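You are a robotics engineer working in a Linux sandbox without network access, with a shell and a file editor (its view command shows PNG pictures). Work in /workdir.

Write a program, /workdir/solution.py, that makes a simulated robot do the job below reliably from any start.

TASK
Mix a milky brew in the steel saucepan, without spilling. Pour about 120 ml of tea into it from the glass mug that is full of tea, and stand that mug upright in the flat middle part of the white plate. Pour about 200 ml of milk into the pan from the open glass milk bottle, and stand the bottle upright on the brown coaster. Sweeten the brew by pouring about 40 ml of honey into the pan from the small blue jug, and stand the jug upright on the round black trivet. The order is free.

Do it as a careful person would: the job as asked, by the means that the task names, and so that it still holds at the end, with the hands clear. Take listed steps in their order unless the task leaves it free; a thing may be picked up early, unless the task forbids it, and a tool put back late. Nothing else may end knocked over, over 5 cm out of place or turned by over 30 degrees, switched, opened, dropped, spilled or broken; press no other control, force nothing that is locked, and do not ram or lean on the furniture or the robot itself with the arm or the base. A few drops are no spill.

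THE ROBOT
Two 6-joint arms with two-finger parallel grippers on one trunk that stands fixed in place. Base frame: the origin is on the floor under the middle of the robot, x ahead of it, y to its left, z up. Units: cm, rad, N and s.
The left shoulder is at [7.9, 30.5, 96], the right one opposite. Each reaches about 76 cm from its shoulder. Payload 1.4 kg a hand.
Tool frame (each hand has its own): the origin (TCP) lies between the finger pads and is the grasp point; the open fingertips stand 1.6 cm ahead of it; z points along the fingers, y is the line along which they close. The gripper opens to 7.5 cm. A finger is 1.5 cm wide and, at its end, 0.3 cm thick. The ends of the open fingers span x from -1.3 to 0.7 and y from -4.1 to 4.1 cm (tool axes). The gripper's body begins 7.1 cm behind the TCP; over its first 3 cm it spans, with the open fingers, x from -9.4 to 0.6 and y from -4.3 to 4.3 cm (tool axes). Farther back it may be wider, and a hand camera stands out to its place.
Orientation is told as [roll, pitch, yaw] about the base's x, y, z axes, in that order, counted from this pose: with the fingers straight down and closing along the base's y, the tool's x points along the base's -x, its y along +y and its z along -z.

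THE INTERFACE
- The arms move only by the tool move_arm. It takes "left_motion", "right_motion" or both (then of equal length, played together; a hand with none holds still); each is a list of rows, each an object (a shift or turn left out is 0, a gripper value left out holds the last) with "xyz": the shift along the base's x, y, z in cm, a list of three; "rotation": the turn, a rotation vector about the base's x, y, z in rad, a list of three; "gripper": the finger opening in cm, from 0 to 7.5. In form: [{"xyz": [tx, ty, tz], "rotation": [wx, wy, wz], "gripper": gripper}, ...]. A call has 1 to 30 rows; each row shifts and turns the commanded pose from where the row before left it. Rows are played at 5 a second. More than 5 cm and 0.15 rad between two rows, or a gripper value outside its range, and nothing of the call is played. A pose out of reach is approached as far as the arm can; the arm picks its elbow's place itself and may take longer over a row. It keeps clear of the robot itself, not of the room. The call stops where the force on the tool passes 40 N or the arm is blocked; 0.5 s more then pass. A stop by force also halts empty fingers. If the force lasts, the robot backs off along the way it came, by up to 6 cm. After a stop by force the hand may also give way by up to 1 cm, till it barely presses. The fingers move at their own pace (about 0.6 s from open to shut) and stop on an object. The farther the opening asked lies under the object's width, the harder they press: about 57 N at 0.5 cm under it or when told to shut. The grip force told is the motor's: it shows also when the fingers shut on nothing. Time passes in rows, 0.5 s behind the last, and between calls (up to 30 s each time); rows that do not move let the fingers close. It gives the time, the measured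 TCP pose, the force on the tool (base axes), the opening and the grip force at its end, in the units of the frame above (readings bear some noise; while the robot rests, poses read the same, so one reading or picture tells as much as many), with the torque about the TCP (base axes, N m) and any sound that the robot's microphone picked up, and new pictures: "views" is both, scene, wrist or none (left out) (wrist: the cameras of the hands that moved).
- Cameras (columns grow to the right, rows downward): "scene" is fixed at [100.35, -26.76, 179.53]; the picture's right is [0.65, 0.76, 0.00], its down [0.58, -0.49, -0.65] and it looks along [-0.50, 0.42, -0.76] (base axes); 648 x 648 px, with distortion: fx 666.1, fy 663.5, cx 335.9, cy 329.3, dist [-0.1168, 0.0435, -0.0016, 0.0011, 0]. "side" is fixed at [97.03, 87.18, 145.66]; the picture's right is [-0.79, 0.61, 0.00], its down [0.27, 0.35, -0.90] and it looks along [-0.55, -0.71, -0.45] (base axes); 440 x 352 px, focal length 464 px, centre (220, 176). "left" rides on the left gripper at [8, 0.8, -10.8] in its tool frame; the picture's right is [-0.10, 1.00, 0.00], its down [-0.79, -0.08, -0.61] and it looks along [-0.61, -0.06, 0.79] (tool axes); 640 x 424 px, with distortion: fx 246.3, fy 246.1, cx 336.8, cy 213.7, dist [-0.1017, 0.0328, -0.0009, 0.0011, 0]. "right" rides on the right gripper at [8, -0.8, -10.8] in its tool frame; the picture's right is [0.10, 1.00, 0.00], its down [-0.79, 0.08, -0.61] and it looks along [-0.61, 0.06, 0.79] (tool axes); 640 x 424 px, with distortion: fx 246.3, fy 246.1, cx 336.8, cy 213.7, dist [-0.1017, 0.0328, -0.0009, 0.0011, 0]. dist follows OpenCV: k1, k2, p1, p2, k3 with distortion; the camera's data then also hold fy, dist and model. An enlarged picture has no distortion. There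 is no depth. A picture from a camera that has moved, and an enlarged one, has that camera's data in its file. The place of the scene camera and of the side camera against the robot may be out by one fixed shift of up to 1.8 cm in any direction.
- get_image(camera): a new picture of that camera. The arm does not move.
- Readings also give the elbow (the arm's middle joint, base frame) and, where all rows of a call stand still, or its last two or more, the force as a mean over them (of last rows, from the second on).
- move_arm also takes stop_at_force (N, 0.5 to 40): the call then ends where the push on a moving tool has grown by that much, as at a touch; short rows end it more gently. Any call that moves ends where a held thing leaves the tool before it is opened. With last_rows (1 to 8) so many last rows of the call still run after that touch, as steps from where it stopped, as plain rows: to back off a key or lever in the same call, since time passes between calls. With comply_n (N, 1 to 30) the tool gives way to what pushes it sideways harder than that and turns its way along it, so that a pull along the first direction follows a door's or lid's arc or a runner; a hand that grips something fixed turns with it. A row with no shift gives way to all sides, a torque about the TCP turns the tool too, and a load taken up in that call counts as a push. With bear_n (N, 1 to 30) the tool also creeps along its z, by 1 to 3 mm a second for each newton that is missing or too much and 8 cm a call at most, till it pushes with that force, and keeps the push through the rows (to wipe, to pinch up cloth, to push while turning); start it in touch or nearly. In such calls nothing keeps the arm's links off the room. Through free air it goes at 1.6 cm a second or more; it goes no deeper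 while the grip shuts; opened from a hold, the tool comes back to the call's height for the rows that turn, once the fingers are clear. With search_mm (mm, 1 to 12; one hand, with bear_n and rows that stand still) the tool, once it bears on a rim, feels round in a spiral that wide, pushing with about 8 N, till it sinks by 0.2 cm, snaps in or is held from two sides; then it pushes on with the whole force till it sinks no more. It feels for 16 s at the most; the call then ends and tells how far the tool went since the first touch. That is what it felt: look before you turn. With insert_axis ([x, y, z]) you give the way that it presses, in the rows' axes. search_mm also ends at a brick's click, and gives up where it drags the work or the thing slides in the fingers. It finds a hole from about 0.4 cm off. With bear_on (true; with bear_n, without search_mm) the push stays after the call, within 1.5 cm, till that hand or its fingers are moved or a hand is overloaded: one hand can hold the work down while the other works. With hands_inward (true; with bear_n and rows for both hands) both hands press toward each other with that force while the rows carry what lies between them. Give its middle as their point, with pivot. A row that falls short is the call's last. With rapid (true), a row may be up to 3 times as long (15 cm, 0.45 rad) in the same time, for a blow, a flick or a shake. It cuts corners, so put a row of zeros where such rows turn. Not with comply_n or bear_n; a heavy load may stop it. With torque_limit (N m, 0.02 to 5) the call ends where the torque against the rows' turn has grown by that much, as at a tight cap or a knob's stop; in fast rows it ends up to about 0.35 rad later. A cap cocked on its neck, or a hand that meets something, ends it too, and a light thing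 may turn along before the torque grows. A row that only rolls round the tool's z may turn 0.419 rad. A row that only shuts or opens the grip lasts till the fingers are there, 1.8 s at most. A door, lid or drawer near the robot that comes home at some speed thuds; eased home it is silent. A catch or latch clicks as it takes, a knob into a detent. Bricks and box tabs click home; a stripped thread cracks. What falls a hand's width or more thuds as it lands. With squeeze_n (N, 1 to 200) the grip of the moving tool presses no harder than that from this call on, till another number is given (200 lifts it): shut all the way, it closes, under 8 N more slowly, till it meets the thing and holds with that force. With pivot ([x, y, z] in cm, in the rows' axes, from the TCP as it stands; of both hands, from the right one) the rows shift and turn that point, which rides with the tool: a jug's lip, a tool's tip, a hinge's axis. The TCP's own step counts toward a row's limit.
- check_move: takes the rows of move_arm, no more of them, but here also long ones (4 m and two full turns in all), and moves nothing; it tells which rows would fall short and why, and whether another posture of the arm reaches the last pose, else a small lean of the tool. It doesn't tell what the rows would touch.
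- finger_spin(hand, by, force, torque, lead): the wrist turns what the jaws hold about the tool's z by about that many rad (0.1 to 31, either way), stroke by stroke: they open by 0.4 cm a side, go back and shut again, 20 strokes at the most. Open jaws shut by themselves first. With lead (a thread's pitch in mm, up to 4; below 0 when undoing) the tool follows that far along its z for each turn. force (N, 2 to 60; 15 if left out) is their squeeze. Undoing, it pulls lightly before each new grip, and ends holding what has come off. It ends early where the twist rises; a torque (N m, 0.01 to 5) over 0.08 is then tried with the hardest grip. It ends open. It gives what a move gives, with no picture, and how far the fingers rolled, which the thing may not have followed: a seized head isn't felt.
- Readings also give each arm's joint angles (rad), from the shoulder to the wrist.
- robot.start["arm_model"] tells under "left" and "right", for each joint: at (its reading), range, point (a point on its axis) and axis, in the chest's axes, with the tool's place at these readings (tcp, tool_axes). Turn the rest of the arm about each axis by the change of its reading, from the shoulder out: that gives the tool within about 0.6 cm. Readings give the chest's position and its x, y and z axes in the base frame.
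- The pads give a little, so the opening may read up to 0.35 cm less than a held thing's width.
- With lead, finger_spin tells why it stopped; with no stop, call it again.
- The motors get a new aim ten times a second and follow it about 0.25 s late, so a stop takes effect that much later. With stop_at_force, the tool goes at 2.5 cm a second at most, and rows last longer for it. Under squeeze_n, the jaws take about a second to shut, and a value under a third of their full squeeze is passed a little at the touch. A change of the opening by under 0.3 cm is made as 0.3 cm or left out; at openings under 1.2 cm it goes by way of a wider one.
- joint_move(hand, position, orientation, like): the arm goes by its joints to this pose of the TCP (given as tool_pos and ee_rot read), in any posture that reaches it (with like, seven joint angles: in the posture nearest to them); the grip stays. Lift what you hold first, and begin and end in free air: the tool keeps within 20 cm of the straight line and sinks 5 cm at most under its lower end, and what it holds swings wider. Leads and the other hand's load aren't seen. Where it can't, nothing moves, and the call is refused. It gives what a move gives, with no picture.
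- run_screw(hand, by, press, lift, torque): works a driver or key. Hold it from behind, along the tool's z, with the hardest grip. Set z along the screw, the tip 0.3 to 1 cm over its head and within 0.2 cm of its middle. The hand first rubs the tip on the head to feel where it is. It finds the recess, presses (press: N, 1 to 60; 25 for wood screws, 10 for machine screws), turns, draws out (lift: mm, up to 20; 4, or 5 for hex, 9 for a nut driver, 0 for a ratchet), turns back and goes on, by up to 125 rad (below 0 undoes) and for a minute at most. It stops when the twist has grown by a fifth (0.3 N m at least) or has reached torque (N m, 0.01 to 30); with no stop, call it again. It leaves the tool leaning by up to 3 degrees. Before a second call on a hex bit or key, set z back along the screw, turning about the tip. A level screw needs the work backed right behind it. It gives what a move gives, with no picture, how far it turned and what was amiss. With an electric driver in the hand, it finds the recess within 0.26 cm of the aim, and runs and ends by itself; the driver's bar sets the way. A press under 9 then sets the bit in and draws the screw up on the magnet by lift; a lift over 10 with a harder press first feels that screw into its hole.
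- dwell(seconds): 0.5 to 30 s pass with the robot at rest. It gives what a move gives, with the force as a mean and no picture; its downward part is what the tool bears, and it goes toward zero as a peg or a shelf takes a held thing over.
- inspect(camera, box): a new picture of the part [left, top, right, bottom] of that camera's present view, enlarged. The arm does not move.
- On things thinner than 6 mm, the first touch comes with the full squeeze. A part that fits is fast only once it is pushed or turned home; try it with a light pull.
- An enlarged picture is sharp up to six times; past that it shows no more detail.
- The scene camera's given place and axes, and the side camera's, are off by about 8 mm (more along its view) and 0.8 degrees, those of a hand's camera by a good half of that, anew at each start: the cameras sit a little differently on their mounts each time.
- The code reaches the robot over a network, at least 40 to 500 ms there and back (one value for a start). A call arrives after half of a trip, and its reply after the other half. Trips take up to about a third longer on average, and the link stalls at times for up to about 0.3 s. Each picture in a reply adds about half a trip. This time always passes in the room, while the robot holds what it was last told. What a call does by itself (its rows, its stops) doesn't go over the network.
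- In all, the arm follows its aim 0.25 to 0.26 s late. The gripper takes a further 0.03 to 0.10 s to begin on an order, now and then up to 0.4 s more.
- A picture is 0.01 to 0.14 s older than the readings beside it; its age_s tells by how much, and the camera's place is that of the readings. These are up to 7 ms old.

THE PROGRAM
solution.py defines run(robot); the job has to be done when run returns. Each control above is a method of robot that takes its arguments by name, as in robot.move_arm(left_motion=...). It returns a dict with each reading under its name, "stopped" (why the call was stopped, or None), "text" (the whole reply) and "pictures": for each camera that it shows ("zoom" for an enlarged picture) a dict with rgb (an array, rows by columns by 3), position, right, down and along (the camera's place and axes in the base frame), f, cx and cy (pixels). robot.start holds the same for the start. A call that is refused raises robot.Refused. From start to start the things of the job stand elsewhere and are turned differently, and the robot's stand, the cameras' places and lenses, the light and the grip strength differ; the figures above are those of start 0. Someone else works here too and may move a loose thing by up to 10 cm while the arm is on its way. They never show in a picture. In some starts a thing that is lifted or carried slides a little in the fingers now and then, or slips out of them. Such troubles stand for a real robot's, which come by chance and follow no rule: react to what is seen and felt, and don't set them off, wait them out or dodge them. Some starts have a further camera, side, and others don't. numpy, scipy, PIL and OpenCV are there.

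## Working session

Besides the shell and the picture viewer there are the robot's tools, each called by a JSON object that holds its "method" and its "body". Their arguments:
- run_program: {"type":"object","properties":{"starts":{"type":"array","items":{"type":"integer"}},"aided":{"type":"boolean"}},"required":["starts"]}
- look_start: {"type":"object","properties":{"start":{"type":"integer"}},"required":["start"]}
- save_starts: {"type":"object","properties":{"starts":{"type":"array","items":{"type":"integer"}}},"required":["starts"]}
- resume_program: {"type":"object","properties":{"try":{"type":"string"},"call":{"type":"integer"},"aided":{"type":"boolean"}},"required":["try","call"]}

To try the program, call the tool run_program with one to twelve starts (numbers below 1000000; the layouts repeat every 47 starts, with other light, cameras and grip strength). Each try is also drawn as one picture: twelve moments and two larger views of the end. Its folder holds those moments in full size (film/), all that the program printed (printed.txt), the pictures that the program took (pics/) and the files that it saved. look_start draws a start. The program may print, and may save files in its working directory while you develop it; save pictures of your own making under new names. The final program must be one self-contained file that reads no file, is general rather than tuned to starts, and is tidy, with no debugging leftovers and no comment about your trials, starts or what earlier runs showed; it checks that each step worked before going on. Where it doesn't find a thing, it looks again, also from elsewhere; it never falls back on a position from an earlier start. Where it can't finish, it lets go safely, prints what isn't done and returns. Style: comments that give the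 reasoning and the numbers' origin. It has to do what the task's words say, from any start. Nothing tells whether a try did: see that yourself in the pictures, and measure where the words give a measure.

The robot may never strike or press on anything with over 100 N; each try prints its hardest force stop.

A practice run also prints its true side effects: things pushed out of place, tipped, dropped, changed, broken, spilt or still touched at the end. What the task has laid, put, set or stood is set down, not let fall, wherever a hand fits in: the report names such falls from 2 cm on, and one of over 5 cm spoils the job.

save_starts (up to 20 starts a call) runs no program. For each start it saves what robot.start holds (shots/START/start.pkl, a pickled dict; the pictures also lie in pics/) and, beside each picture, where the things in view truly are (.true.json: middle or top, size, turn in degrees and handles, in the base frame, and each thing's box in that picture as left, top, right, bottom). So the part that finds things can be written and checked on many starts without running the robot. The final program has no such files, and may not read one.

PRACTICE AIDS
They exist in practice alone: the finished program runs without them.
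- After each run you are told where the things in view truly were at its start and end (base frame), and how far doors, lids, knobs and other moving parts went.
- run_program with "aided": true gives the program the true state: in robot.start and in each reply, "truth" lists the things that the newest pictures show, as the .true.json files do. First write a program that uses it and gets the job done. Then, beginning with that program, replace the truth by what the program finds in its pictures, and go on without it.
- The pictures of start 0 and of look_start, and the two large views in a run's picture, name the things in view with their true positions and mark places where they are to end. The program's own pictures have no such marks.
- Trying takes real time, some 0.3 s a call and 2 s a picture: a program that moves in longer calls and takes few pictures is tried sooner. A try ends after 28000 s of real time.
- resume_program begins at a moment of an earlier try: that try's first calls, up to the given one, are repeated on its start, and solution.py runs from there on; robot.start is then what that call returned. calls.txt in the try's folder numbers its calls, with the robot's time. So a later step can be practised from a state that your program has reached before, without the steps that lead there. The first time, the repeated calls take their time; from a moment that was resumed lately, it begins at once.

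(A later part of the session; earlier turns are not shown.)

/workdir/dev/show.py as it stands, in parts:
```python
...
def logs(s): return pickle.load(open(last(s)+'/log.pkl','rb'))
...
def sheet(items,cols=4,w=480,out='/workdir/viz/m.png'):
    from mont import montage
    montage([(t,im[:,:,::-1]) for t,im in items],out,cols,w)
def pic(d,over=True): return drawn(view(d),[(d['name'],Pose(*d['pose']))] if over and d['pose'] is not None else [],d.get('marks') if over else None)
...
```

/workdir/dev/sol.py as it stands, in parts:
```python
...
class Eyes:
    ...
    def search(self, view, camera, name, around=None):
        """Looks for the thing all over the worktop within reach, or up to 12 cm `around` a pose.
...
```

{"method": "run_program", "body": {"starts": [18,28,30,31,32,33,36,38,39,40,41,42], "aided": true}}

```text
start 18: the program ran to its end; ended at 691 s after 363 calls; force stops 0; side effects: none; picture: runs/030_start18/film.png
truly, at the start (base frame, cm): glass mug middle [56.1, 0.9, 96.1], turned -135.0 degrees; steel saucepan middle [62.0, 11.0, 96.2], turned -90.0 degrees; white plate top [50.7, -23.0, 90.8], turned 98.0 degrees; glass milk bottle middle [59.9, 39.3, 99.4], turned 17.0 degrees; coaster top [46.3, 48.9, 90.6], turned -105.0 degrees; milk jug middle [45.2, 17.8, 95.0], turned -103.0 degrees; trivet top [75.0, -3.0, 91.8], turned -90.0 degrees; white plate middle [50.7, -23.0, 91.0], turned 98.0 degrees; coaster middle [46.3, 48.9, 90.3], turned -105.0 degrees; teaspoon middle [50.0, -45.0, 90.7], turned 0.0 degrees; top drawer unit drawer middle [64.1, 20.0, 77.9], slid to 0.0 (shut 0.0, open 47.5); tea cupboard drawer middle [64.2, -42.5, 77.9], slid to 0.0 (shut 0.0, open 47.5); tea strainer middle [71.5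, -30.0, 92.4], turned 82.0 degrees; second drawer unit drawer middle [64.1, 20.0, 63.5], slid to 0.0 (shut 0.0, open 47.5)
truly, at the end (base frame, cm): glass mug middle [56.1, 0.9, 96.1], turned -135.0 degrees; steel saucepan middle [62.0, 11.0, 96.2], turned -90.0 degrees; white plate top [50.7, -23.0, 90.8], turned 98.0 degrees; glass milk bottle middle [59.9, 39.3, 99.4], turned 17.0 degrees; coaster top [46.3, 48.9, 90.6], turned -105.0 degrees; milk jug middle [46.4, 17.1, 95.0], turned -58.0 degrees; trivet top [75.0, -3.0, 91.8], turned -90.0 degrees; top drawer unit drawer middle [64.1, 20.0, 77.9], slid to 0.0 (shut 0.0, open 47.5); coaster middle [46.3, 48.9, 90.3], turned -105.0 degrees; trivet middle [75.0, -3.0, 90.9], turned -90.0 degrees; white plate middle [50.7, -23.0, 91.0], turned 98.0 degrees; second drawer unit drawer middle [64.1, 20.0, 63.5], slid to 0.0 (shut 0.0, open 47.5)
truly, parts that move: top drawer unit drawer slides from 0 (shut) to 475 (open) mm: 0 at the start, 0 to 0 on the way, 0 at the end; tea cupboard drawer slides from 0 (shut) to 475 (open) mm: 0 at the start, 0 to 0 on the way, 0 at the end; second drawer unit drawer slides from 0 (shut) to 475 (open) mm: 0 at the start, 0 to 0 on the way, 0 at the end; cooktop plus key slides from 0 (shut) to 2 (open) mm: -0 at the start, -0 to -0 on the way, -0 at the end
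Trouble: not where it was: bottle
Trouble: not where it was: bottle
Trouble: stopped in row 3 (left hand): the arm was blocked; the commanded pose is now the measured 
jug top 85.3; Trouble: the right arm finds no clear way
Trouble: the right arm finds no clear way
Trouble: the right arm finds no clear way
Trouble: the right hand stays 2.7 cm short of its aim
ling of the above exception, another exception occurred:

Traceback (most recent call last):
  File "solution.py", line 2111, in work
    say("Trouble:", trouble)  # DEV
    ~~~^^^^^^^^^^^^^^^^^^^^^
  File "solution.py", line 2140, in say
    if TR[0]>=7 and a[0]=='Trouble:': raise RuntimeError('dev stop')
                                      ^^^^^^^^^^^^^^^^^^^^^^^^^^^^^^
RuntimeError: dev stop

start 28: the program ran to its end; ended at 628 s after 427 calls; force stops 0; side effects: none; picture: runs/030_start28/film.png
truly, at the start (base frame, cm): glass mug middle [46.1, -29.1, 96.1], turned -135.0 degrees; steel saucepan middle [52.0, -19.0, 96.2], turned -90.0 degrees; white plate top [44.0, -46.0, 90.8], turned -90.0 degrees; glass milk bottle middle [41.0, 22.5, 99.4], turned -61.0 degrees; coaster top [43.1, 8.9, 90.6], turned -117.0 degrees; milk jug middle [35.2, -17.3, 95.0], turned -2.0 degrees; trivet top [65.0, -33.0, 91.8], turned -90.0 degrees; white plate middle [44.0, -46.0, 91.0], turned -90.0 degrees; coaster middle [43.1, 8.9, 90.3], turned -117.0 degrees; cooktop plus key middle [62.8, 32.6, 95.8], slid to -0.0 (shut 0.0, open 0.2); cooktop minus key middle [62.8, 37.7, 95.8], slid to -0.0 (shut 0.0, open 0.2); teaspoon middle [40.0, -75.0, 90.7], turned 0.0 degrees; tea strainer middle [61.5, -60.0, 92.4], turned 82.0 degrees; cooktop power key middle [62.8, 51.1, 95.8],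 slid to -0.0 (shut 0.0, open 0.2); pan cupboard drawer middle [54.2, 52.5, 77.9], slid to 0.0 (shut 0.0, open 47.5)
truly, at the end (base frame, cm): glass mug middle [43.3, -46.1, 96.9], turned -176.0 degrees; steel saucepan middle [52.8, -19.2, 96.2], turned -85.0 degrees; white plate top [44.0, -46.0, 90.8], turned -90.0 degrees; glass milk bottle middle [43.5, 7.8, 100.0], turned -139.0 degrees; coaster top [43.3, 9.1, 90.6], turned -118.0 degrees; milk jug middle [66.5, -32.5, 96.8], turned 22.0 degrees; trivet top [65.0, -33.0, 91.8], turned -90.0 degrees; white plate middle [44.0, -46.0, 91.0], turned -90.0 degrees; teaspoon middle [40.0, -75.0, 90.7], turned 0.0 degrees
truly, parts that move: cooktop plus key slides from 0 (shut) to 2 (open) mm: -0 at the start, -0 to -0 on the way, -0 at the end; cooktop minus key slides from 0 (shut) to 2 (open) mm: -0 at the start, -0 to -0 on the way, -0 at the end; cooktop power key slides from 0 (shut) to 2 (open) mm: -0 at the start, -0 to -0 on the way, -0 at the end; pan cupboard drawer slides from 0 (shut) to 475 (open) mm: 0 at the start, 0 to 0 on the way, 0 at the end; top drawer unit drawer slides from 0 (shut) to 475 (open) mm: 0 at the start, 0 to 0 on the way, 0 at the end; second drawer unit drawer slides from 0 (shut) to 475 (open) mm: 0 at the start, 0 to 0 on the way, 0 at the end
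jug top 84.0; Trouble: the mug has slid too far in the fingers, and is to be taken anew
Trouble: not where it was: pan
mug 203 -> 117 bias 4.0; bottle 336 -> 208 bias 2.8; t 627 calls 427

start 30: the program ran to its end; ended at 808 s after 488 calls; force stops 0; side effects: none; picture: runs/030_start30/film.png
truly, at the start (base frame, cm): glass mug middle [51.1, 10.9, 96.1], turned -135.0 degrees; steel saucepan middle [57.0, 21.0, 96.2], turned -90.0 degrees; white plate top [45.4, -15.8, 90.8], turned -32.0 degrees; glass milk bottle middle [55.8, 55.3, 99.4], turned 155.0 degrees; coaster top [40.2, 49.7, 90.6], turned 166.0 degrees; milk jug middle [41.4, 20.3, 95.0], turned -110.0 degrees; trivet top [70.0, 7.0, 91.8], turned -90.0 degrees; coaster middle [40.2, 49.7, 90.3], turned 166.0 degrees; teaspoon middle [45.0, -35.0, 90.7], turned 0.0 degrees; white plate middle [45.4, -15.8, 91.0], turned -32.0 degrees; tea cupboard drawer middle [59.2, -32.5, 77.9], slid to 0.0 (shut 0.0, open 47.5); top drawer unit drawer middle [59.1, 30.0, 77.9], slid to 0.0 (shut 0.0, open 47.5); tea strainer middle [66.5, -20.0, 92.4], turned 82.0 degrees; second drawer unit drawer middle [59.1, 30.0, 63.5], slid to 0.0 (shut 0.0, open 47.5); ginger slice middle [69.8, -44.2, 91.7], turned -90.0 degrees; ginger slice middle [68.2, -48.7, 91.7], turned -43.0 degrees
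truly, at the end (base frame, cm): glass mug middle [44.5, -16.8, 96.9], turned 151.0 degrees; steel saucepan middle [57.0, 21.0, 96.2], turned -90.0 degrees; white plate top [45.4, -15.8, 90.8], turned -32.0 degrees; glass milk bottle middle [40.6, 49.6, 100.0], turned 177.0 degrees; coaster top [40.4, 49.8, 90.6], turned 168.0 degrees; milk jug middle [68.8, 7.3, 96.8], turned -12.0 degrees; trivet top [70.0, 7.0, 91.8], turned -90.0 degrees; coaster middle [40.4, 49.8, 90.3], turned 168.0 degrees; teaspoon middle [45.0, -35.0, 90.7], turned 0.0 degrees
truly, parts that move: tea cupboard drawer slides from 0 (shut) to 475 (open) mm: 0 at the start, 0 to 0 on the way, 0 at the end; top drawer unit drawer slides from 0 (shut) to 475 (open) mm: 0 at the start, 0 to 0 on the way, 0 at the end; second drawer unit drawer slides from 0 (shut) to 475 (open) mm: 0 at the start, 0 to 0 on the way, 0 at the end; cooktop plus key slides from 0 (shut) to 2 (open) mm: -0 at the start, -0 to -0 on the way, -0 at the end; cooktop minus key slides from 0 (shut) to 2 (open) mm: -0 at the start, -0 to -0 on the way, -0 at the end; cooktop power key slides from 0 (shut) to 2 (open) mm: -0 at the start, -0 to -0 on the way, -0 at the end
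jug top 85.2; mug 199 -> 127 bias 4.7; Trouble: stopped in row 4 (left hand): the arm was blocked; the commanded pose is now the measured 
Trouble: stopped in row 4 (left hand): the arm was blocked; the commanded pose is now the measured 
Trouble: stopped in row 6 (left hand): the arm was blocked; the commanded pose is now the measured 
Trouble: stopped in row 5 (left hand): the arm was blocked; the commanded pose is now the measured 
Trouble: stopped in row 16 (left hand): the arm was blocked; the commanded pose is now the measured
bottle 340 -> 207 bias -2.2; t 807 calls 488

start 31: the program ran to its end; ended at 595 s after 406 calls; force stops 0; side effects: none; picture: runs/030_start31/film.png
truly, at the start (base frame, cm): glass mug middle [51.1, 10.9, 96.1], turned -135.0 degrees; steel saucepan middle [57.0, 21.0, 96.2], turned -90.0 degrees; white plate top [47.9, -14.5, 90.8], turned -178.0 degrees; glass milk bottle middle [53.0, 52.3, 99.4], turned 87.0 degrees; coaster top [40.3, 56.6, 90.6], turned 101.0 degrees; milk jug middle [41.4, 20.3, 95.0], turned -110.0 degrees; trivet top [70.0, 7.0, 91.8], turned -90.0 degrees; teaspoon middle [45.0, -35.0, 90.7], turned 0.0 degrees; coaster middle [40.3, 56.6, 90.3], turned 101.0 degrees; white plate middle [47.9, -14.5, 91.0], turned -178.0 degrees; tea cupboard drawer middle [59.2, -32.5, 77.9], slid to 0.0 (shut 0.0, open 47.5); top drawer unit drawer middle [59.1, 30.0, 77.9], slid to 0.0 (shut 0.0, open 47.5); tea strainer middle [66.5, -20.0, 92.4], turned 82.0 degrees; second drawer unit drawer middle [59.1, 30.0, 63.5], slid to 0.0 (shut 0.0, open 47.5); ginger slice middle [69.8, -44.2, 91.7], turned -90.0 degrees; ginger slice middle [68.2, -48.7, 91.7], turned -43.0 degrees
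truly, at the end (base frame, cm): glass mug middle [46.4, -12.3, 96.9], turned 155.0 degrees; steel saucepan middle [56.8, 21.6, 96.2], turned -88.0 degrees; white plate top [47.9, -14.5, 90.8], turned -178.0 degrees; glass milk bottle middle [41.3, 55.3, 100.0], turned 36.0 degrees; coaster top [40.6, 56.8, 90.6], turned 101.0 degrees; milk jug middle [72.6, 5.9, 96.8], turned -62.0 degrees; trivet top [70.0, 7.0, 91.8], turned -90.0 degrees; coaster middle [40.6, 56.8, 90.3], turned 101.0 degrees; teaspoon middle [45.0, -35.0, 90.7], turned 0.0 degrees
truly, parts that move: tea cupboard drawer slides from 0 (shut) to 475 (open) mm: 0 at the start, 0 to 0 on the way, 0 at the end; top drawer unit drawer slides from 0 (shut) to 475 (open) mm: 0 at the start, 0 to 0 on the way, 0 at the end; second drawer unit drawer slides from 0 (shut) to 475 (open) mm: 0 at the start, 0 to 0 on the way, 0 at the end; cooktop plus key slides from 0 (shut) to 2 (open) mm: -0 at the start, -0 to -0 on the way, -0 at the end; cooktop minus key slides from 0 (shut) to 2 (open) mm: -0 at the start, -0 to -0 on the way, -0 at the end
jug top 92.0; mug 199 -> 113 bias 4.1; bottle 339 -> 206 bias 7.5; t 595 calls 406

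start 32: the program ran to its end; ended at 854 s after 565 calls; force stops 0; side effects: none; picture: runs/030_start32/film.png
truly, at the start (base frame, cm): glass mug middle [51.1, -4.1, 96.1], turned -135.0 degrees; steel saucepan middle [57.0, 6.0, 96.2], turned -90.0 degrees; white plate top [46.1, -30.9, 90.8], turned 130.0 degrees; glass milk bottle middle [53.4, 39.3, 99.4], turned -74.0 degrees; coaster top [39.8, 22.4, 90.6], turned 111.0 degrees; milk jug middle [41.4, 5.3, 95.0], turned -110.0 degrees; trivet top [70.0, -8.0, 91.8], turned -90.0 degrees; coaster middle [39.8, 22.4, 90.3], turned 111.0 degrees; white plate middle [46.1, -30.9, 91.0], turned 130.0 degrees; teaspoon middle [45.0, -50.0, 90.7], turned 0.0 degrees; top drawer unit drawer middle [59.1, 15.0, 77.9], slid to 0.0 (shut 0.0, open 47.5); tea cupboard drawer middle [59.2, -47.5, 77.9], slid to 0.0 (shut 0.0, open 47.5); tea strainer middle [66.5, -35.0, 92.4], turned 82.0 degrees; second drawer unit drawer middle [59.1, 15.0, 63.5], slid to 0.0 (shut 0.0, open 47.5); trivet middle [70.0, -8.0, 90.9], turned -90.0 degrees
truly, at the end (base frame, cm): glass mug middle [44.5, -31.1, 96.9], turned -159.0 degrees; steel saucepan middle [57.2, 5.9, 96.2], turned -89.0 degrees; white plate top [46.1, -30.9, 90.8], turned 130.0 degrees; glass milk bottle middle [40.7, 22.7, 100.0], turned -18.0 degrees; coaster top [40.7, 22.2, 90.6], turned 112.0 degrees; milk jug middle [72.4, -5.5, 96.8], turned 9.0 degrees; trivet top [70.0, -8.0, 91.8], turned -90.0 degrees; teaspoon middle [45.0, -50.0, 90.7], turned 0.0 degrees; coaster middle [40.7, 22.2, 90.3], turned 112.0 degrees; white plate middle [46.1, -30.9, 91.0], turned 130.0 degrees
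truly, parts that move: top drawer unit drawer slides from 0 (shut) to 475 (open) mm: 0 at the start, 0 to 0 on the way, 0 at the end; tea cupboard drawer slides from 0 (shut) to 475 (open) mm: 0 at the start, 0 to 0 on the way, 0 at the end; second drawer unit drawer slides from 0 (shut) to 475 (open) mm: 0 at the start, 0 to 0 on the way, 0 at the end; cooktop plus key slides from 0 (shut) to 2 (open) mm: -0 at the start, -0 to -0 on the way, -0 at the end; cooktop minus key slides from 0 (shut) to 2 (open) mm: -0 at the start, -0 to -0 on the way, -0 at the end; cooktop power key slides from 0 (shut) to 2 (open) mm: -0 at the start, -0 to -0 on the way, -0 at the end
jug top 81.4; Trouble: not where it was: coaster
Trouble: not where it was: coaster
Trouble: the left hand has lost sight of the mug
mug 202 -> 112 bias 2.9; bottle 338 -> 213 bias 6.0; t 853 calls 565

start 33: the program ran to its end; ended at 395 s after 307 calls; force stops 0; side effects: milk jug is still touched; picture: runs/030_start33/film.png
truly, at the start (base frame, cm): glass mug middle [51.1, 10.9, 96.1], turned -135.0 degrees; steel saucepan middle [57.0, 21.0, 96.2], turned -90.0 degrees; white plate top [45.4, -13.4, 90.8], turned 103.0 degrees; glass milk bottle middle [56.7, 56.5, 99.4], turned -25.0 degrees; coaster top [41.0, 62.5, 90.6], turned 31.0 degrees; milk jug middle [40.1, 27.9, 95.0], turned -116.0 degrees; trivet top [70.0, 7.0, 91.8], turned -90.0 degrees; teaspoon middle [45.0, -35.0, 90.7], turned 0.0 degrees; white plate middle [45.4, -13.4, 91.0], turned 103.0 degrees; coaster middle [41.0, 62.5, 90.3], turned 31.0 degrees; tea cupboard drawer middle [59.2, -32.5, 77.9], slid to 0.0 (shut 0.0, open 47.5); tea strainer middle [66.5, -20.0, 92.4], turned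 82.0 degrees; ginger slice middle [69.8, -44.2, 91.7], turned -90.0 degrees; ginger slice middle [68.2, -48.7, 91.7], turned -43.0 degrees
truly, at the end (base frame, cm): glass mug middle [51.1, 10.9, 96.1], turned -135.0 degrees; steel saucepan middle [57.0, 21.0, 96.2], turned -90.0 degrees; white plate top [45.4, -13.4, 90.8], turned 103.0 degrees; glass milk bottle middle [56.7, 56.5, 99.4], turned -25.0 degrees; coaster top [41.0, 62.5, 90.6], turned 31.0 degrees; milk jug middle [38.8, 29.2, 98.2], turned -21.0 degrees; trivet top [70.0, 7.0, 91.8], turned -90.0 degrees; coaster middle [41.0, 62.5, 90.3], turned 31.0 degrees; teaspoon middle [45.0, -35.0, 90.7], turned 0.0 degrees; trivet middle [70.0, 7.0, 90.9], turned -90.0 degrees
truly, parts that move: tea cupboard drawer slides from 0 (shut) to 475 (open) mm: 0 at the start, 0 to 0 on the way, 0 at the end; top drawer unit drawer slides from 0 (shut) to 475 (open) mm: 0 at the start, 0 to 0 on the way, 0 at the end; second drawer unit drawer slides from 0 (shut) to 475 (open) mm: 0 at the start, 0 to 0 on the way, 0 at the end
jug top 82.3; Trouble: the left arm finds no clear way
Trouble: the left arm finds no clear way
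Trouble: the left arm finds no clear way
Trouble: the left arm finds no clear way
Trouble: the left arm finds no clear way
Trouble: the left arm finds no clear way
Trouble: the left arm finds no clear way
ling of the above exception, another exception occurred:

Traceback (most recent call last):
  File "solution.py", line 2111, in work
    say("Trouble:", trouble)  # DEV
    ~~~^^^^^^^^^^^^^^^^^^^^^
  File "solution.py", line 2140, in say
    if TR[0]>=7 and a[0]=='Trouble:': raise RuntimeError('dev stop')
                                      ^^^^^^^^^^^^^^^^^^^^^^^^^^^^^^
RuntimeError: dev stop

start 36: the program ran to its end; ended at 672 s after 510 calls; force stops 0; side effects: none; picture: runs/030_start36/film.png
truly, at the start (base frame, cm): glass mug middle [51.1, -4.1, 96.1], turned -135.0 degrees; steel saucepan middle [57.0, 6.0, 96.2], turned -90.0 degrees; white plate top [46.9, -29.5, 90.8], turned 91.0 degrees; glass milk bottle middle [57.6, 36.7, 99.4], turned -135.0 degrees; coaster top [39.4, 28.0, 90.6], turned -97.0 degrees; milk jug middle [40.2, 7.8, 95.0], turned 0.0 degrees; trivet top [70.0, -8.0, 91.8], turned -90.0 degrees; coaster middle [39.4, 28.0, 90.3], turned -97.0 degrees; white plate middle [46.9, -29.5, 91.0], turned 91.0 degrees; teaspoon middle [45.0, -50.0, 90.7], turned 0.0 degrees; top drawer unit drawer middle [59.1, 15.0, 77.9], slid to 0.0 (shut 0.0, open 47.5); tea cupboard drawer middle [59.2, -47.5, 77.9], slid to 0.0 (shut 0.0, open 47.5); tea strainer middle [66.5, -35.0, 92.4], turned 82.0 degrees; second drawer unit drawer middle [59.1, 15.0, 63.5], slid to 0.0 (shut 0.0, open 47.5)
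truly, at the end (base frame, cm): glass mug middle [45.9, -29.6, 96.9], turned -159.0 degrees; steel saucepan middle [57.2, 5.9, 96.2], turned -89.0 degrees; white plate top [46.9, -29.5, 90.8], turned 91.0 degrees; glass milk bottle middle [40.2, 24.9, 100.0], turned 160.0 degrees; coaster top [39.7, 28.0, 90.6], turned -97.0 degrees; milk jug middle [69.2, -9.3, 96.8], turned -119.0 degrees; trivet top [70.0, -8.0, 91.8], turned -90.0 degrees; teaspoon middle [45.0, -50.0, 90.7], turned 0.0 degrees; coaster middle [39.7, 28.0, 90.3], turned -97.0 degrees; white plate middle [46.9, -29.5, 91.0], turned 91.0 degrees
truly, parts that move: top drawer unit drawer slides from 0 (shut) to 475 (open) mm: 0 at the start, 0 to 0 on the way, 0 at the end; tea cupboard drawer slides from 0 (shut) to 475 (open) mm: 0 at the start, 0 to 0 on the way, 0 at the end; second drawer unit drawer slides from 0 (shut) to 475 (open) mm: 0 at the start, 0 to 0 on the way, 0 at the end; cooktop plus key slides from 0 (shut) to 2 (open) mm: -0 at the start, -0 to -0 on the way, -0 at the end; cooktop minus key slides from 0 (shut) to 2 (open) mm: -0 at the start, -0 to -0 on the way, -0 at the end; cooktop power key slides from 0 (shut) to 2 (open) mm: -0 at the start, -0 to -0 on the way, -0 at the end
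jug top 83.4; mug 206 -> 113 bias 3.7; bottle 341 -> 190 bias 4.6; Trouble: not where it was: bottle
Not done: bottle
t 672 calls 510

start 38: the program ran to its end; ended at 679 s after 437 calls; force stops 0; side effects: none; picture: runs/030_start38/film.png
truly, at the start (base frame, cm): glass mug middle [51.1, -4.1, 96.1], turned -135.0 degrees; steel saucepan middle [57.0, 6.0, 96.2], turned -90.0 degrees; white plate top [47.9, -32.6, 90.8], turned 100.0 degrees; glass milk bottle middle [55.0, 43.7, 99.4], turned 54.0 degrees; coaster top [40.3, 47.9, 90.6], turned -80.0 degrees; milk jug middle [39.5, 20.2, 95.0], turned 93.0 degrees; trivet top [70.0, -8.0, 91.8], turned -90.0 degrees; coaster middle [40.3, 47.9, 90.3], turned -80.0 degrees; white plate middle [47.9, -32.6, 91.0], turned 100.0 degrees; teaspoon middle [45.0, -50.0, 90.7], turned 0.0 degrees; tea cupboard drawer middle [59.2, -47.5, 77.9], slid to 0.0 (shut 0.0, open 47.5); tea strainer middle [66.5, -35.0, 92.4], turned 82.0 degrees; top drawer unit drawer middle [59.1, 15.0, 77.9], slid to 0.0 (shut 0.0, open 47.5); cooktop plus key middle [67.8, 57.6, 95.8], slid to -0.0 (shut 0.0, open 0.2)
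truly, at the end (base frame, cm): glass mug middle [47.1, -33.6, 96.9], turned -157.0 degrees; steel saucepan middle [57.1, 6.0, 96.2], turned -89.0 degrees; white plate top [47.9, -32.6, 90.8], turned 100.0 degrees; glass milk bottle middle [41.0, 47.4, 100.0], turned 10.0 degrees; coaster top [40.4, 48.0, 90.6], turned -80.0 degrees; milk jug middle [72.5, -8.2, 96.8], turned 14.0 degrees; trivet top [70.0, -8.0, 91.8], turned -90.0 degrees; coaster middle [40.4, 48.0, 90.3], turned -80.0 degrees; teaspoon middle [45.0, -50.0, 90.7], turned 0.0 degrees; white plate middle [47.9, -32.6, 91.0], turned 100.0 degrees
truly, parts that move: tea cupboard drawer slides from 0 (shut) to 475 (open) mm: 0 at the start, 0 to 0 on the way, 0 at the end; top drawer unit drawer slides from 0 (shut) to 475 (open) mm: 0 at the start, 0 to 0 on the way, 0 at the end; cooktop plus key slides from 0 (shut) to 2 (open) mm: -0 at the start, -0 to -0 on the way, -0 at the end; second drawer unit drawer slides from 0 (shut) to 475 (open) mm: 0 at the start, 0 to 0 on the way, 0 at the end; cooktop minus key slides from 0 (shut) to 2 (open) mm: -0 at the start, -0 to -0 on the way, -0 at the end; cooktop power key slides from 0 (shut) to 2 (open) mm: -0 at the start, -0 to -0 on the way, -0 at the end
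jug top 83.1; mug 199 -> 113 bias 3.7; bottle 342 -> 213 bias 4.3; t 678 calls 437

start 39: the program ran to its end; ended at 724 s after 457 calls; force stops 0; side effects: none; picture: runs/030_start39/film.png
truly, at the start (base frame, cm): glass mug middle [46.1, -29.1, 96.1], turned -135.0 degrees; steel saucepan middle [52.0, -19.0, 96.2], turned -90.0 degrees; white plate top [39.4, -54.3, 90.8], turned 20.0 degrees; glass milk bottle middle [52.5, 9.3, 99.4], turned 168.0 degrees; coaster top [34.7, 20.6, 90.6], turned -166.0 degrees; milk jug middle [36.4, -19.7, 95.0], turned -110.0 degrees; trivet top [72.4, -24.9, 91.8], turned -178.0 degrees; coaster middle [34.7, 20.6, 90.3], turned -166.0 degrees; white plate middle [39.4, -54.3, 91.0], turned 20.0 degrees; cooktop plus key middle [62.8, 32.6, 95.8], slid to -0.0 (shut 0.0, open 0.2); cooktop minus key middle [62.8, 37.7, 95.8], slid to -0.0 (shut 0.0, open 0.2); teaspoon middle [40.0, -75.0, 90.7], turned 0.0 degrees; cooktop power key middle [62.8, 51.1, 95.8], slid to -0.0 (shut 0.0, open 0.2); pan cupboard drawer middle [54.2, 52.5, 77.9], slid to 0.0 (shut 0.0, open 47.5); tea strainer middle [61.5, -60.0, 92.4], turned 82.0 degrees
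truly, at the end (base frame, cm): glass mug middle [38.7, -53.5, 96.9], turned 163.0 degrees; steel saucepan middle [52.3, -19.1, 96.2], turned -88.0 degrees; white plate top [39.4, -54.3, 90.8], turned 20.0 degrees; glass milk bottle middle [36.1, 21.1, 100.0], turned -179.0 degrees; coaster top [34.9, 20.8, 90.6], turned -167.0 degrees; milk jug middle [71.3, -26.3, 96.8], turned -130.0 degrees; trivet top [72.4, -24.9, 91.8], turned -177.0 degrees; white plate middle [39.4, -54.3, 91.0], turned 20.0 degrees; coaster middle [34.9, 20.8, 90.3], turned -167.0 degrees; teaspoon middle [40.0, -75.0, 90.7], turned 0.0 degrees
truly, parts that move: cooktop plus key slides from 0 (shut) to 2 (open) mm: -0 at the start, -0 to -0 on the way, -0 at the end; cooktop minus key slides from 0 (shut) to 2 (open) mm: -0 at the start, -0 to -0 on the way, -0 at the end; cooktop power key slides from 0 (shut) to 2 (open) mm: -0 at the start, -0 to -0 on the way, -0 at the end; pan cupboard drawer slides from 0 (shut) to 475 (open) mm: 0 at the start, 0 to 0 on the way, 0 at the end; top drawer unit drawer slides from 0 (shut) to 475 (open) mm: 0 at the start, 0 to 0 on the way, 0 at the end; second drawer unit drawer slides from 0 (shut) to 475 (open) mm: 0 at the start, 0 to 0 on the way, 0 at the end
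jug top 80.0; mug 196 -> 111 bias 2.9; bottle 202 -> 167 bias 7.7; t 723 calls 457

start 40: the program ran to its end; ended at 1216 s after 626 calls; force stops 0; side effects: none; picture: runs/030_start40/film.png
truly, at the start (base frame, cm): glass mug middle [51.1, 5.9, 96.1], turned -135.0 degrees; steel saucepan middle [57.0, 16.0, 96.2], turned -90.0 degrees; white plate top [46.2, -19.1, 90.8], turned 98.0 degrees; glass milk bottle middle [53.8, 57.0, 99.4], turned 150.0 degrees; coaster top [41.1, 55.6, 90.6], turned 158.0 degrees; milk jug middle [41.4, 15.3, 95.0], turned -110.0 degrees; trivet top [70.0, 2.0, 91.8], turned -90.0 degrees; white plate middle [46.2, -19.1, 91.0], turned 98.0 degrees; teaspoon middle [45.0, -40.0, 90.7], turned 0.0 degrees; coaster middle [41.1, 55.6, 90.3], turned 158.0 degrees; top drawer unit drawer middle [59.1, 25.0, 77.9], slid to 0.0 (shut 0.0, open 47.5); tea cupboard drawer middle [59.2, -37.5, 77.9], slid to 0.0 (shut 0.0, open 47.5); tea strainer middle [66.5, -25.0, 92.4], turned 82.0 degrees; second drawer unit drawer middle [59.1, 25.0, 63.5], slid to 0.0 (shut 0.0, open 47.5); ginger slice middle [69.8, -49.2, 91.7], turned -90.0 degrees; ginger slice middle [68.2, -53.7, 91.7], turned -43.0 degrees
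truly, at the end (base frame, cm): glass mug middle [45.4, -19.9, 96.9], turned 154.0 degrees; steel saucepan middle [57.1, 16.0, 96.2], turned -90.0 degrees; white plate top [46.2, -19.1, 90.8], turned 98.0 degrees; glass milk bottle middle [41.1, 55.6, 100.0], turned 172.0 degrees; coaster top [41.2, 55.6, 90.6], turned 158.0 degrees; milk jug middle [72.9, -0.3, 96.8], turned 0.0 degrees; trivet top [70.0, 2.0, 91.8], turned -90.0 degrees; coaster middle [41.2, 55.6, 90.3], turned 158.0 degrees; teaspoon middle [45.0, -40.0, 90.7], turned 0.0 degrees
truly, parts that move: top drawer unit drawer slides from 0 (shut) to 475 (open) mm: 0 at the start, 0 to 0 on the way, 0 at the end; tea cupboard drawer slides from 0 (shut) to 475 (open) mm: 0 at the start, 0 to 0 on the way, 0 at the end; second drawer unit drawer slides from 0 (shut) to 475 (open) mm: 0 at the start, 0 to 0 on the way, 0 at the end; cooktop plus key slides from 0 (shut) to 2 (open) mm: -0 at the start, -0 to -0 on the way, -0 at the end; cooktop minus key slides from 0 (shut) to 2 (open) mm: -0 at the start, -0 to -0 on the way, -0 at the end; cooktop power key slides from 0 (shut) to 2 (open) mm: -0 at the start, -0 to -0 on the way, -0 at the end
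jug top 82.5; Trouble: the jug slipped out of the left hand
mug 198 -> 114 bias 3.2; Trouble: the bottle slipped out of the left hand
bottle 344 -> 189 bias 3.3; t 1214 calls 626

start 41: the program ran to its end; ended at 882 s after 493 calls; force stops 0; side effects: none; picture: runs/030_start41/film.png
truly, at the start (base frame, cm): glass mug middle [51.1, 0.9, 96.1], turned -135.0 degrees; steel saucepan middle [57.0, 11.0, 96.2], turned -90.0 degrees; white plate top [49.0, -16.0, 90.8], turned -90.0 degrees; glass milk bottle middle [46.6, 40.5, 99.4], turned -88.0 degrees; coaster top [45.6, 52.0, 90.6], turned -67.0 degrees; milk jug middle [41.4, 10.3, 95.0], turned -110.0 degrees; trivet top [77.4, 0.8, 91.8], turned 88.0 degrees; teaspoon middle [45.0, -45.0, 90.7], turned 0.0 degrees; white plate middle [49.0, -16.0, 91.0], turned -90.0 degrees; coaster middle [45.6, 52.0, 90.3], turned -67.0 degrees; top drawer unit drawer middle [59.1, 20.0, 77.9], slid to 0.0 (shut 0.0, open 47.5); tea cupboard drawer middle [59.2, -42.5, 77.9], slid to 0.0 (shut 0.0, open 47.5); tea strainer middle [66.5, -30.0, 92.4], turned 82.0 degrees; second drawer unit drawer middle [59.1, 20.0, 63.5], slid to 0.0 (shut 0.0, open 47.5)
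truly, at the end (base frame, cm): glass mug middle [48.5, -14.6, 96.9], turned 149.0 degrees; steel saucepan middle [57.1, 11.0, 96.2], turned -90.0 degrees; white plate top [49.0, -16.0, 90.8], turned -90.0 degrees; glass milk bottle middle [46.2, 52.9, 100.0], turned -73.0 degrees; coaster top [46.0, 52.2, 90.6], turned -67.0 degrees; milk jug middle [74.0, -0.6, 96.8], turned 10.0 degrees; trivet top [77.4, 0.8, 91.8], turned 88.0 degrees; coaster middle [46.0, 52.2, 90.3], turned -67.0 degrees; teaspoon middle [45.0, -45.0, 90.7], turned 0.0 degrees
truly, parts that move: top drawer unit drawer slides from 0 (shut) to 475 (open) mm: 0 at the start, 0 to 0 on the way, 0 at the end; tea cupboard drawer slides from 0 (shut) to 475 (open) mm: 0 at the start, 0 to 0 on the way, 0 at the end; second drawer unit drawer slides from 0 (shut) to 475 (open) mm: 0 at the start, 0 to 0 on the way, 0 at the end; cooktop plus key slides from 0 (shut) to 2 (open) mm: -0 at the start, -0 to -0 on the way, -0 at the end; cooktop minus key slides from 0 (shut) to 2 (open) mm: -0 at the start, -0 to -0 on the way, -0 at the end; pan cupboard drawer slides from 0 (shut) to 475 (open) mm: 0 at the start, 0 to 0 on the way, 0 at the end
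Trouble: the jug slipped out of the left hand
jug top 81.9; mug 213 -> 118 bias 4.7; bottle 346 -> 199 bias 5.0; t 880 calls 493

start 42: the program ran to its end; ended at 501 s after 384 calls; force stops 0; side effects: none; picture: runs/030_start42/film.png
truly, at the start (base frame, cm): glass mug middle [51.1, -14.1, 96.1], turned -135.0 degrees; steel saucepan middle [57.0, -4.0, 96.2], turned -90.0 degrees; white plate top [49.0, -31.0, 90.8], turned -90.0 degrees; glass milk bottle middle [55.4, 37.4, 99.4], turned -30.0 degrees; coaster top [41.4, 29.8, 90.6], turned 84.0 degrees; milk jug middle [41.5, 4.5, 95.0], turned -84.0 degrees; trivet top [70.0, -18.0, 91.8], turned -90.0 degrees; coaster middle [41.4, 29.8, 90.3], turned 84.0 degrees; white plate middle [49.0, -31.0, 91.0], turned -90.0 degrees; teaspoon middle [45.0, -60.0, 90.7], turned 0.0 degrees; tea strainer middle [66.5, -45.0, 92.4], turned 82.0 degrees; top drawer unit drawer middle [59.1, 5.0, 77.9], slid to 0.0 (shut 0.0, open 47.5); tea cupboard drawer middle [59.2, -57.5, 77.9], slid to 0.0 (shut 0.0, open 47.5); trivet middle [70.0, -18.0, 90.9], turned -90.0 degrees; cooktop plus key middle [67.8, 47.6, 95.8], slid to -0.0 (shut 0.0, open 0.2); cooktop minus key middle [67.8, 52.7, 95.8], slid to -0.0 (shut 0.0, open 0.2)
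truly, at the end (base frame, cm): glass mug middle [48.0, -30.8, 96.9], turned -162.0 degrees; steel saucepan middle [57.0, -4.0, 96.2], turned -90.0 degrees; white plate top [49.0, -31.0, 90.8], turned -90.0 degrees; glass milk bottle middle [42.5, 30.0, 100.0], turned -31.0 degrees; coaster top [41.6, 29.8, 90.6], turned 84.0 degrees; milk jug middle [69.4, -18.8, 96.8], turned -119.0 degrees; trivet top [70.0, -18.0, 91.8], turned -90.0 degrees; coaster middle [41.6, 29.8, 90.3], turned 84.0 degrees; teaspoon middle [45.0, -60.0, 90.7], turned 0.0 degrees; white plate middle [49.0, -31.0, 91.0], turned -90.0 degrees
truly, parts that move: top drawer unit drawer slides from 0 (shut) to 475 (open) mm: 0 at the start, 0 to 0 on the way, 0 at the end; tea cupboard drawer slides from 0 (shut) to 475 (open) mm: 0 at the start, 0 to 0 on the way, 0 at the end; cooktop plus key slides from 0 (shut) to 2 (open) mm: -0 at the start, -0 to -0 on the way, -0 at the end; cooktop minus key slides from 0 (shut) to 2 (open) mm: -0 at the start, -0 to -0 on the way, -0 at the end; second drawer unit drawer slides from 0 (shut) to 475 (open) mm: 0 at the start, 0 to 0 on the way, 0 at the end; cooktop power key slides from 0 (shut) to 2 (open) mm: -0 at the start, -0 to -0 on the way, -0 at the end
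jug top 82.1; mug 206 -> 114 bias 2.5; bottle 340 -> 201 bias 4.8; t 500 calls 384
```

```bash
cd /workdir/runs; for s in 39 36 31 30; do echo "== $s"; sed -n '/^errand bottle/,$p' 030_start$s/out.txt | grep -vE "^   #" | cut -c1-150 | head -48; done
```

```text
== 39
errand bottle 1.81 right 7.0 True None
travel (-0.5, 3.0, 5.0) 1
plumb [-2.47  2.03  0.  ]
aim [0.77 1.26 0.56] [ 0.21 -0.2 ] 2.821029675765227 0.74
home [ 0.12 -0.31  0.03] [0.07 0.11] 0.85
home [0.03 0.05 0.05] [0.21 0.07] 0.84
home [-0.06 -0.08 -0.06] [0.01 0.23] 0.94
home [-0.15  0.08  0.08] [0.07 0.28] 0.94
home [-0.1   0.11 -0.09] [0.12 0.32] 0.94
home [ 0.32 -0.26  0.14] [ 0.35 -0.07] 0.92
shut bottle 7.0
hold bottle [ 0.1   0.21 -0.34] [0.41 4.73 1.89] 1.01 7.0
hold bottle [ 0.22  0.09 -0.41] [0.08 5.1  0.57] 0.87 6.92
hold bottle [ 0.25  0.08 -0.43] [0.11 5.46 0.39] 0.87 6.92
pour bottle 1.54
travel (-0.5, 3.0, 2.6) 3
doubt pan scene 0.66 [-0.05  0.04  0.  ] 0.74
  found (array([ 0.03, -0.04,  0.  ]), 2) 0.74
doubt pan scene 0.66 [ 0. -0. -0.] 0.7
  found (array([ 0.05, -0.06,  0.  ]), 2) 0.73
hold bottle [ 0.25 -0.03 -0.45] [ 0.45  5.88 -0.52] 0.97 6.92
load scene [0.13 0.14 0.  ] [-0.3  -2.86] [-0.71  0.91] 0.78
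hold bottle [ 0.27 -0.02 -0.43] [ 0.34  5.79 -0.53] 0.97 6.92
gauge bottle 337 202 [0.59 0.08]
top bottle 90.8 read 90.6
hold bottle [ 1.11 -0.22 -0.32] [-0.17  8.04 -2.72] 0.75 6.88
gauge bottle 92 209 [0.75 0.02]
top bottle 99.2 read 99.1
hold bottle [ 0.9  -0.16  0.45] [-0.45  5.5  -2.78] 0.69 6.88
gauge bottle 99 106 [0.76 0.02]
top bottle 102.0 read 101.9
hold bottle [ 0.86 -0.17  0.47] [-0.3   5.1  -2.53] 0.78 6.88
gauge bottle 5 46 [0.7  0.07]
top bottle 102.0 read 101.5
hold bottle [ 1.23 -0.2   0.86] [-0.08  6.5  -2.57] 0.69 6.88
gauge bottle 4 35 [0.68 0.09]
bottle 202 -> 167 bias 7.7
hold bottle [ 1.23 -0.2   0.86] [-0.1   6.43 -2.56] 0.69 6.88
put bottle [34.42 20.05 90.6 ] 2.04
travel (-0.5, 3.0, 5.7) 2
hold bottle [ 1.27 -0.16  0.98] [ 0.28  6.05 -1.4 ] 0.63 6.88
load scene [-0.36 -1.5   0.  ] [-2.27 -0.08] [ 0.56 -0.17] 0.52
load side [-0.01 -0.98  0.  ] [-0.2   0.54] [ 0.56 -0.17] 0.74
down [0.4  0.16 0.12] [-1.25 -0.45] -0.6
travel (-0.5, 3.0, 5.0) 1
confirm bottle scene [0.81 0.3  0.  ] 1.891118810518487 0.68
t 723 calls 457
wait {'move_arm': 1745, 'get_image': 235, 'inspect': 164, 'dwell': 47} cpu 67
== 36
errand bottle 1.72 left 7.0 True None
travel (-0.5, 3.0, 5.0) 1
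doubt bottle side 0.56 [0.06 0.11 0.  ] 0.66
  found (array([0.02, 0.02, 0.  ]), 11) 0.66
plumb [1.03 0.   0.  ]
aim [ 0.42  0.36 -0.45] [0.09 0.15] 2.3752620980413335 0.82
home [-0.06  0.23  0.07] [ 0.05 -0.01] 0.87
home [0.05 0.01 0.02] [ 0.03 -0.16] 0.92
home [ 0.13  0.02 -0.06] [-0.03  0.16] 0.91
home [-0.01 -0.25  0.04] [-0.03  0.14] 1.01
home [-0.06  0.08 -0.09] [0.07 0.14] 0.97
home [0.2  0.26 0.31] [-0.05  0.49] 0.9
shut bottle 7.1
hold bottle [ 0.17 -0.19 -0.32] [-0.5   4.28 -1.37] 0.99 7.1
hold bottle [ 0.19 -0.22 -0.32] [-0.55  4.57 -1.38] 1.03 7.1
hold bottle [ 0.17 -0.21 -0.32] [-0.55  4.52 -1.45] 1.02 7.1
pour bottle 1.47
travel (-0.5, 3.0, 9.0) 2
hold bottle [ 0.15 -0.18 -0.32] [-0.76  4.58 -1.33] 0.94 7.1
load side [-0.64  3.24  0.  ] [-0.56 -3.24] [ 0.53 -0.18] 0.59
hold bottle [ 0.22 -0.16 -0.33] [-0.58  5.86 -0.67] 0.88 7.1
gauge bottle 337 341 [0.47 0.19]
top bottle 82.8 read 83.0
hold bottle [ 0.23 -0.14 -0.32] [-0.76  5.96 -0.76] 0.88 7.1
gauge bottle 231 288 [0.38 0.17]
top bottle 90.9 read 91.2
hold bottle [ 0.22 -0.15 -0.35] [-0.62  5.9  -0.7 ] 0.75 7.1
gauge bottle 145 151 [0.77 0.  ]
bottle 341 -> 190 bias 4.6
hold bottle [ 0.21 -0.15 -0.35] [-0.6   5.94 -0.67] 0.75 7.1
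put bottle [39.28 27.84 90.6 ] 2.13
travel (0.3, 2.2, 11.7) 2
doubt coaster scene 0.68 [0.26 0.17 0.  ] 0.63
  found (array([0.1 , 0.04, 0.  ]), 0) 0.62
hold bottle [ 0.24 -0.17 -0.42] [-0.61  5.6  -1.18] 0.89 7.1
load scene [-1.71  0.23  0.  ] [-0.65  0.75] [0.51 0.95] 0.25
load side [ 1.   -3.07  0.  ] [-0.61  2.15] [0.51 0.95] 0.52
down [-0.05 -0.05 -0.15] [-0.19  0.15] 0.7
travel (-0.5, 3.0, 4.9) 1
confirm bottle scene [ 0.83 -3.    0.  ] 0.8389060879753368 0.67
doubt bottle scene 0.65 [ 0.13  0.06 -0.  ] 1.0
  found (array([ 0.02, -0.  ,  0.  ]), -2) 0.68
errand bottle 2.2 left 7.0 False None
travel (-0.5, 3.0, 4.7) 1
doubt bottle scene 0.34 [ 0.05 -0.01 -0.  ] 0.82
  found None 0.27
Trouble: not where it was: bottle
travel (-0.5, 3.0, 4.7) 1
== 31
errand bottle 1.72 left 7.0 True None
travel (-0.5, 3.0, 5.0) 1
plumb None
aim [ 0.2  -0.53 -0.01] [ 1.   -0.81] 1.1272060230644172 0.89
home [ 0.05 -0.01 -0.05] [ 0.07 -0.03] 0.89
home [ 0.01 -0.05  0.04] [-0.02 -0.14] 0.94
home [ 0.12 -0.01 -0.06] [0.12 0.04] 0.82
home [-0.05 -0.12  0.04] [ 0.01 -0.03] 0.91
home [ 0.03 -0.08 -0.06] [-0.02  0.12] 0.89
home [0.06 0.22 0.14] [-0.    0.21] 0.8
shut bottle 7.15
hold bottle [-0.11 -0.2  -0.11] [-1.7   1.33 -1.49] 0.85 7.15
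hold bottle [-0.1  -0.17 -0.09] [-1.74  2.1  -1.72] 0.88 7.15
hold bottle [-0.09 -0.17 -0.09] [-1.76  2.14 -1.64] 0.87 7.15
pour bottle 1.59
travel (-0.5, 3.0, 10.7) 2
doubt pan scene 0.73 [-0.52  0.75 -0.  ] 0.58
  found (array([-0.52,  0.68,  0.  ]), 2) 0.91
hold bottle [0.12 0.01 0.16] [-4.41  4.04 -2.04] 0.83 7.1
load side [-0.35  1.11  0.  ] [-0.3  -1.05] [ 0.96 -1.87] 0.8
hold bottle [0.18 0.02 0.16] [-4.31  4.27 -2.02] 0.8 7.1
gauge bottle 337 339 [0.33 0.22]
top bottle 82.9 read 82.7
hold bottle [0.18 0.04 0.23] [-4.24  4.32 -1.49] 0.75 7.1
gauge bottle 229 232 [0.41 0.02]
top bottle 88.0 read 88.0
hold bottle [0.25 0.08 0.25] [-4.69  5.64 -0.63] 0.76 7.1
gauge bottle 142 228 [0.54 0.02]
top bottle 94.9 read 95.1
hold bottle [0.24 0.1  0.23] [-4.89  5.85 -0.64] 0.72 7.1
gauge bottle 141 133 [0.65 0.46]
bottle 339 -> 206 bias 7.5
hold bottle [0.24 0.09 0.22] [-4.86  5.8  -0.68] 0.72 7.1
put bottle [39.7  55.44 90.6 ] 2.08
travel (-0.5, 3.0, 13.4) 2
doubt pan scene 0.88 [-0.5   0.58 -0.  ] 1.0
  found (array([-0.49,  0.6 ,  0.  ]), 2) 0.94
doubt pan scene 0.89 [-0.47  0.57 -0.  ] 1.0
  found (array([-0.49,  0.59,  0.  ]), 2) 0.92
hold bottle [0.24 0.05 0.13] [-5.48  4.89 -1.72] 0.59 7.1
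load side [-0.95  3.54  0.  ] [-5.   -1.76] [-0.97  0.57] 0.47
down [ 0.05  0.12 -0.36] [-0.29 -0.25] 0.3
travel (-0.5, 3.0, 5.0) 1
confirm bottle scene [ 1.07 -1.34  0.  ] -3.2225753286280208 0.85
doubt pan scene 0.88 [-0.48  0.59 -0.  ] 1.0
  found (array([-0.49,  0.59,  0.  ]), 2) 0.94
t 595 calls 406
wait {'move_arm': 1212, 'get_image': 199, 'inspect': 139, 'dwell': 44} cpu 69
== 30
errand bottle 1.72 left 7.0 True None
travel (-0.5, 3.0, 5.0) 1
plumb [-7.32  3.71  0.  ]
aim [1.03 3.96 0.49] [0.1  0.32] -0.049976192377227675 0.88
home [-0.28  0.15  0.21] [ 0.04 -0.13] 0.94
home [ 0.18 -0.26  0.06] [-0.05  0.05] 0.98
home [0.03 0.09 0.  ] [0.03 0.07] 0.96
home [-0.03  0.05  0.09] [-0.04  0.07] 1.08
home [-0.02  0.03 -0.15] [0.01 0.06] 1.04
home [ 0.2  -0.05  0.38] [ 0.1  -0.02] 0.85
shut bottle 7.02
hold bottle [ 0.13 -0.17 -0.13] [ 0.44  3.38 -1.57] 0.99 7.02
hold bottle [ 0.16 -0.16 -0.21] [ 0.54  4.01 -1.42] 1.07 7.02
hold bottle [ 0.15 -0.17 -0.21] [ 0.53  4.13 -1.36] 1.08 7.02
pour bottle 1.42
travel (-0.5, 3.0, 5.3) 2
hold bottle [ 0.21 -0.19 -0.16] [ 1.39  5.06 -1.18] 1.0 7.02
load scene [-0.01  0.94  0.  ] [-0.5  -1.22] [ 0.88 -0.46] 0.94
hold bottle [ 0.23 -0.2  -0.2 ] [ 1.52  5.09 -1.19] 1.03 7.02
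gauge bottle 337 340 [0.39 0.19]
Trouble: stopped in row 4 (left hand): the arm was blocked; the commanded pose is now the measured one
hold bottle [ 0.16 -0.17 -0.16] [ 0.89  4.04 -1.28] 1.05 7.02
pour bottle 1.41
travel (0.0, -0.4, 12.6) 1
doubt pan scene 0.68 [ 0.02 -0.03  0.  ] 0.74
  found (array([ 0.02, -0.02,  0.  ]), -3) 0.7
Trouble: stopped in row 4 (left hand): the arm was blocked; the commanded pose is now the measured one
hold bottle [ 0.22 -0.16 -0.14] [ 0.83  4.14 -1.29] 1.07 7.0
pour bottle 1.41
travel (0.0, -0.6, 12.6) 1
doubt pan scene 0.65 [ 0.01 -0.03  0.  ] 0.73
  found (array([ 0.03, -0.01,  0.  ]), -3) 0.7
Trouble: stopped in row 6 (left hand): the arm was blocked; the commanded pose is now the measured one
hold bottle [ 0.17 -0.15 -0.21] [ 0.85  4.05 -1.19] 1.1 7.0
put bottle [55.15 55.16 90.  ] 2.04
travel (0.0, -0.5, 8.2) 3
hold bottle [ 0.23 -0.13 -0.25] [ 0.21  4.16 -1.48] 1.0 7.0
load scene [ 0.4  -1.03  0.  ] [ 0.16 -0.79] [ 0.52 -0.33] 0.72
down [ 0.17  0.1  -0.34] [-0.56 -0.42] -0.2
travel (-0.5, 3.0, 5.0) 1
confirm bottle scene [ 0.08 -0.19  0.  ] -0.05745081913083066 1.01
errand bottle 1.72 left 7.0 True None
travel (-0.5, 3.0, 5.0) 1
plumb [-0.7  -0.08  0.  ]
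aim [ 0.03 -0.18 -0.43] [0.4 0.2] 0.13208429532629645 0.89
home [ 0.09 -0.2   0.03] [0.05 0.2 ] 0.94
home [0.07 0.03 0.04] [0.01 0.17] 0.98
home [ 0.15  0.01 -0.13] [ 0.28 -0.02] 0.95
```

```bash
cd /workdir/dev; export OMP_NUM_THREADS=1 OPENBLAS_NUM_THREADS=1; cat > t45.py <<'EOF'
from show import *
items=[]
for spec in sys.argv[1:]:
    r,pat,*idx=spec.split(':');L,V=logs(r);S=[(i,d) for i,d in enumerate(V) if __import__('re').search(pat,f"{d['tag']} {d['name']}")]
    for i,d in ([S[int(k)] for k in idx[0].split(',')] if idx else S): items.append((f"{r[4:]}/{i} {d['tag']}",pic(d)))
sheet(items,4,480)
EOF
python3 t45.py "030_start39:gauge bottle:0,1" "030_start31:gauge bottle:1,2" "030_start36:load.*bottle" "030_start31:load.*bottle:-1" "030_start36:verify.*bottle:-4,-3,-2,-1"
```

```text
(no output)
```

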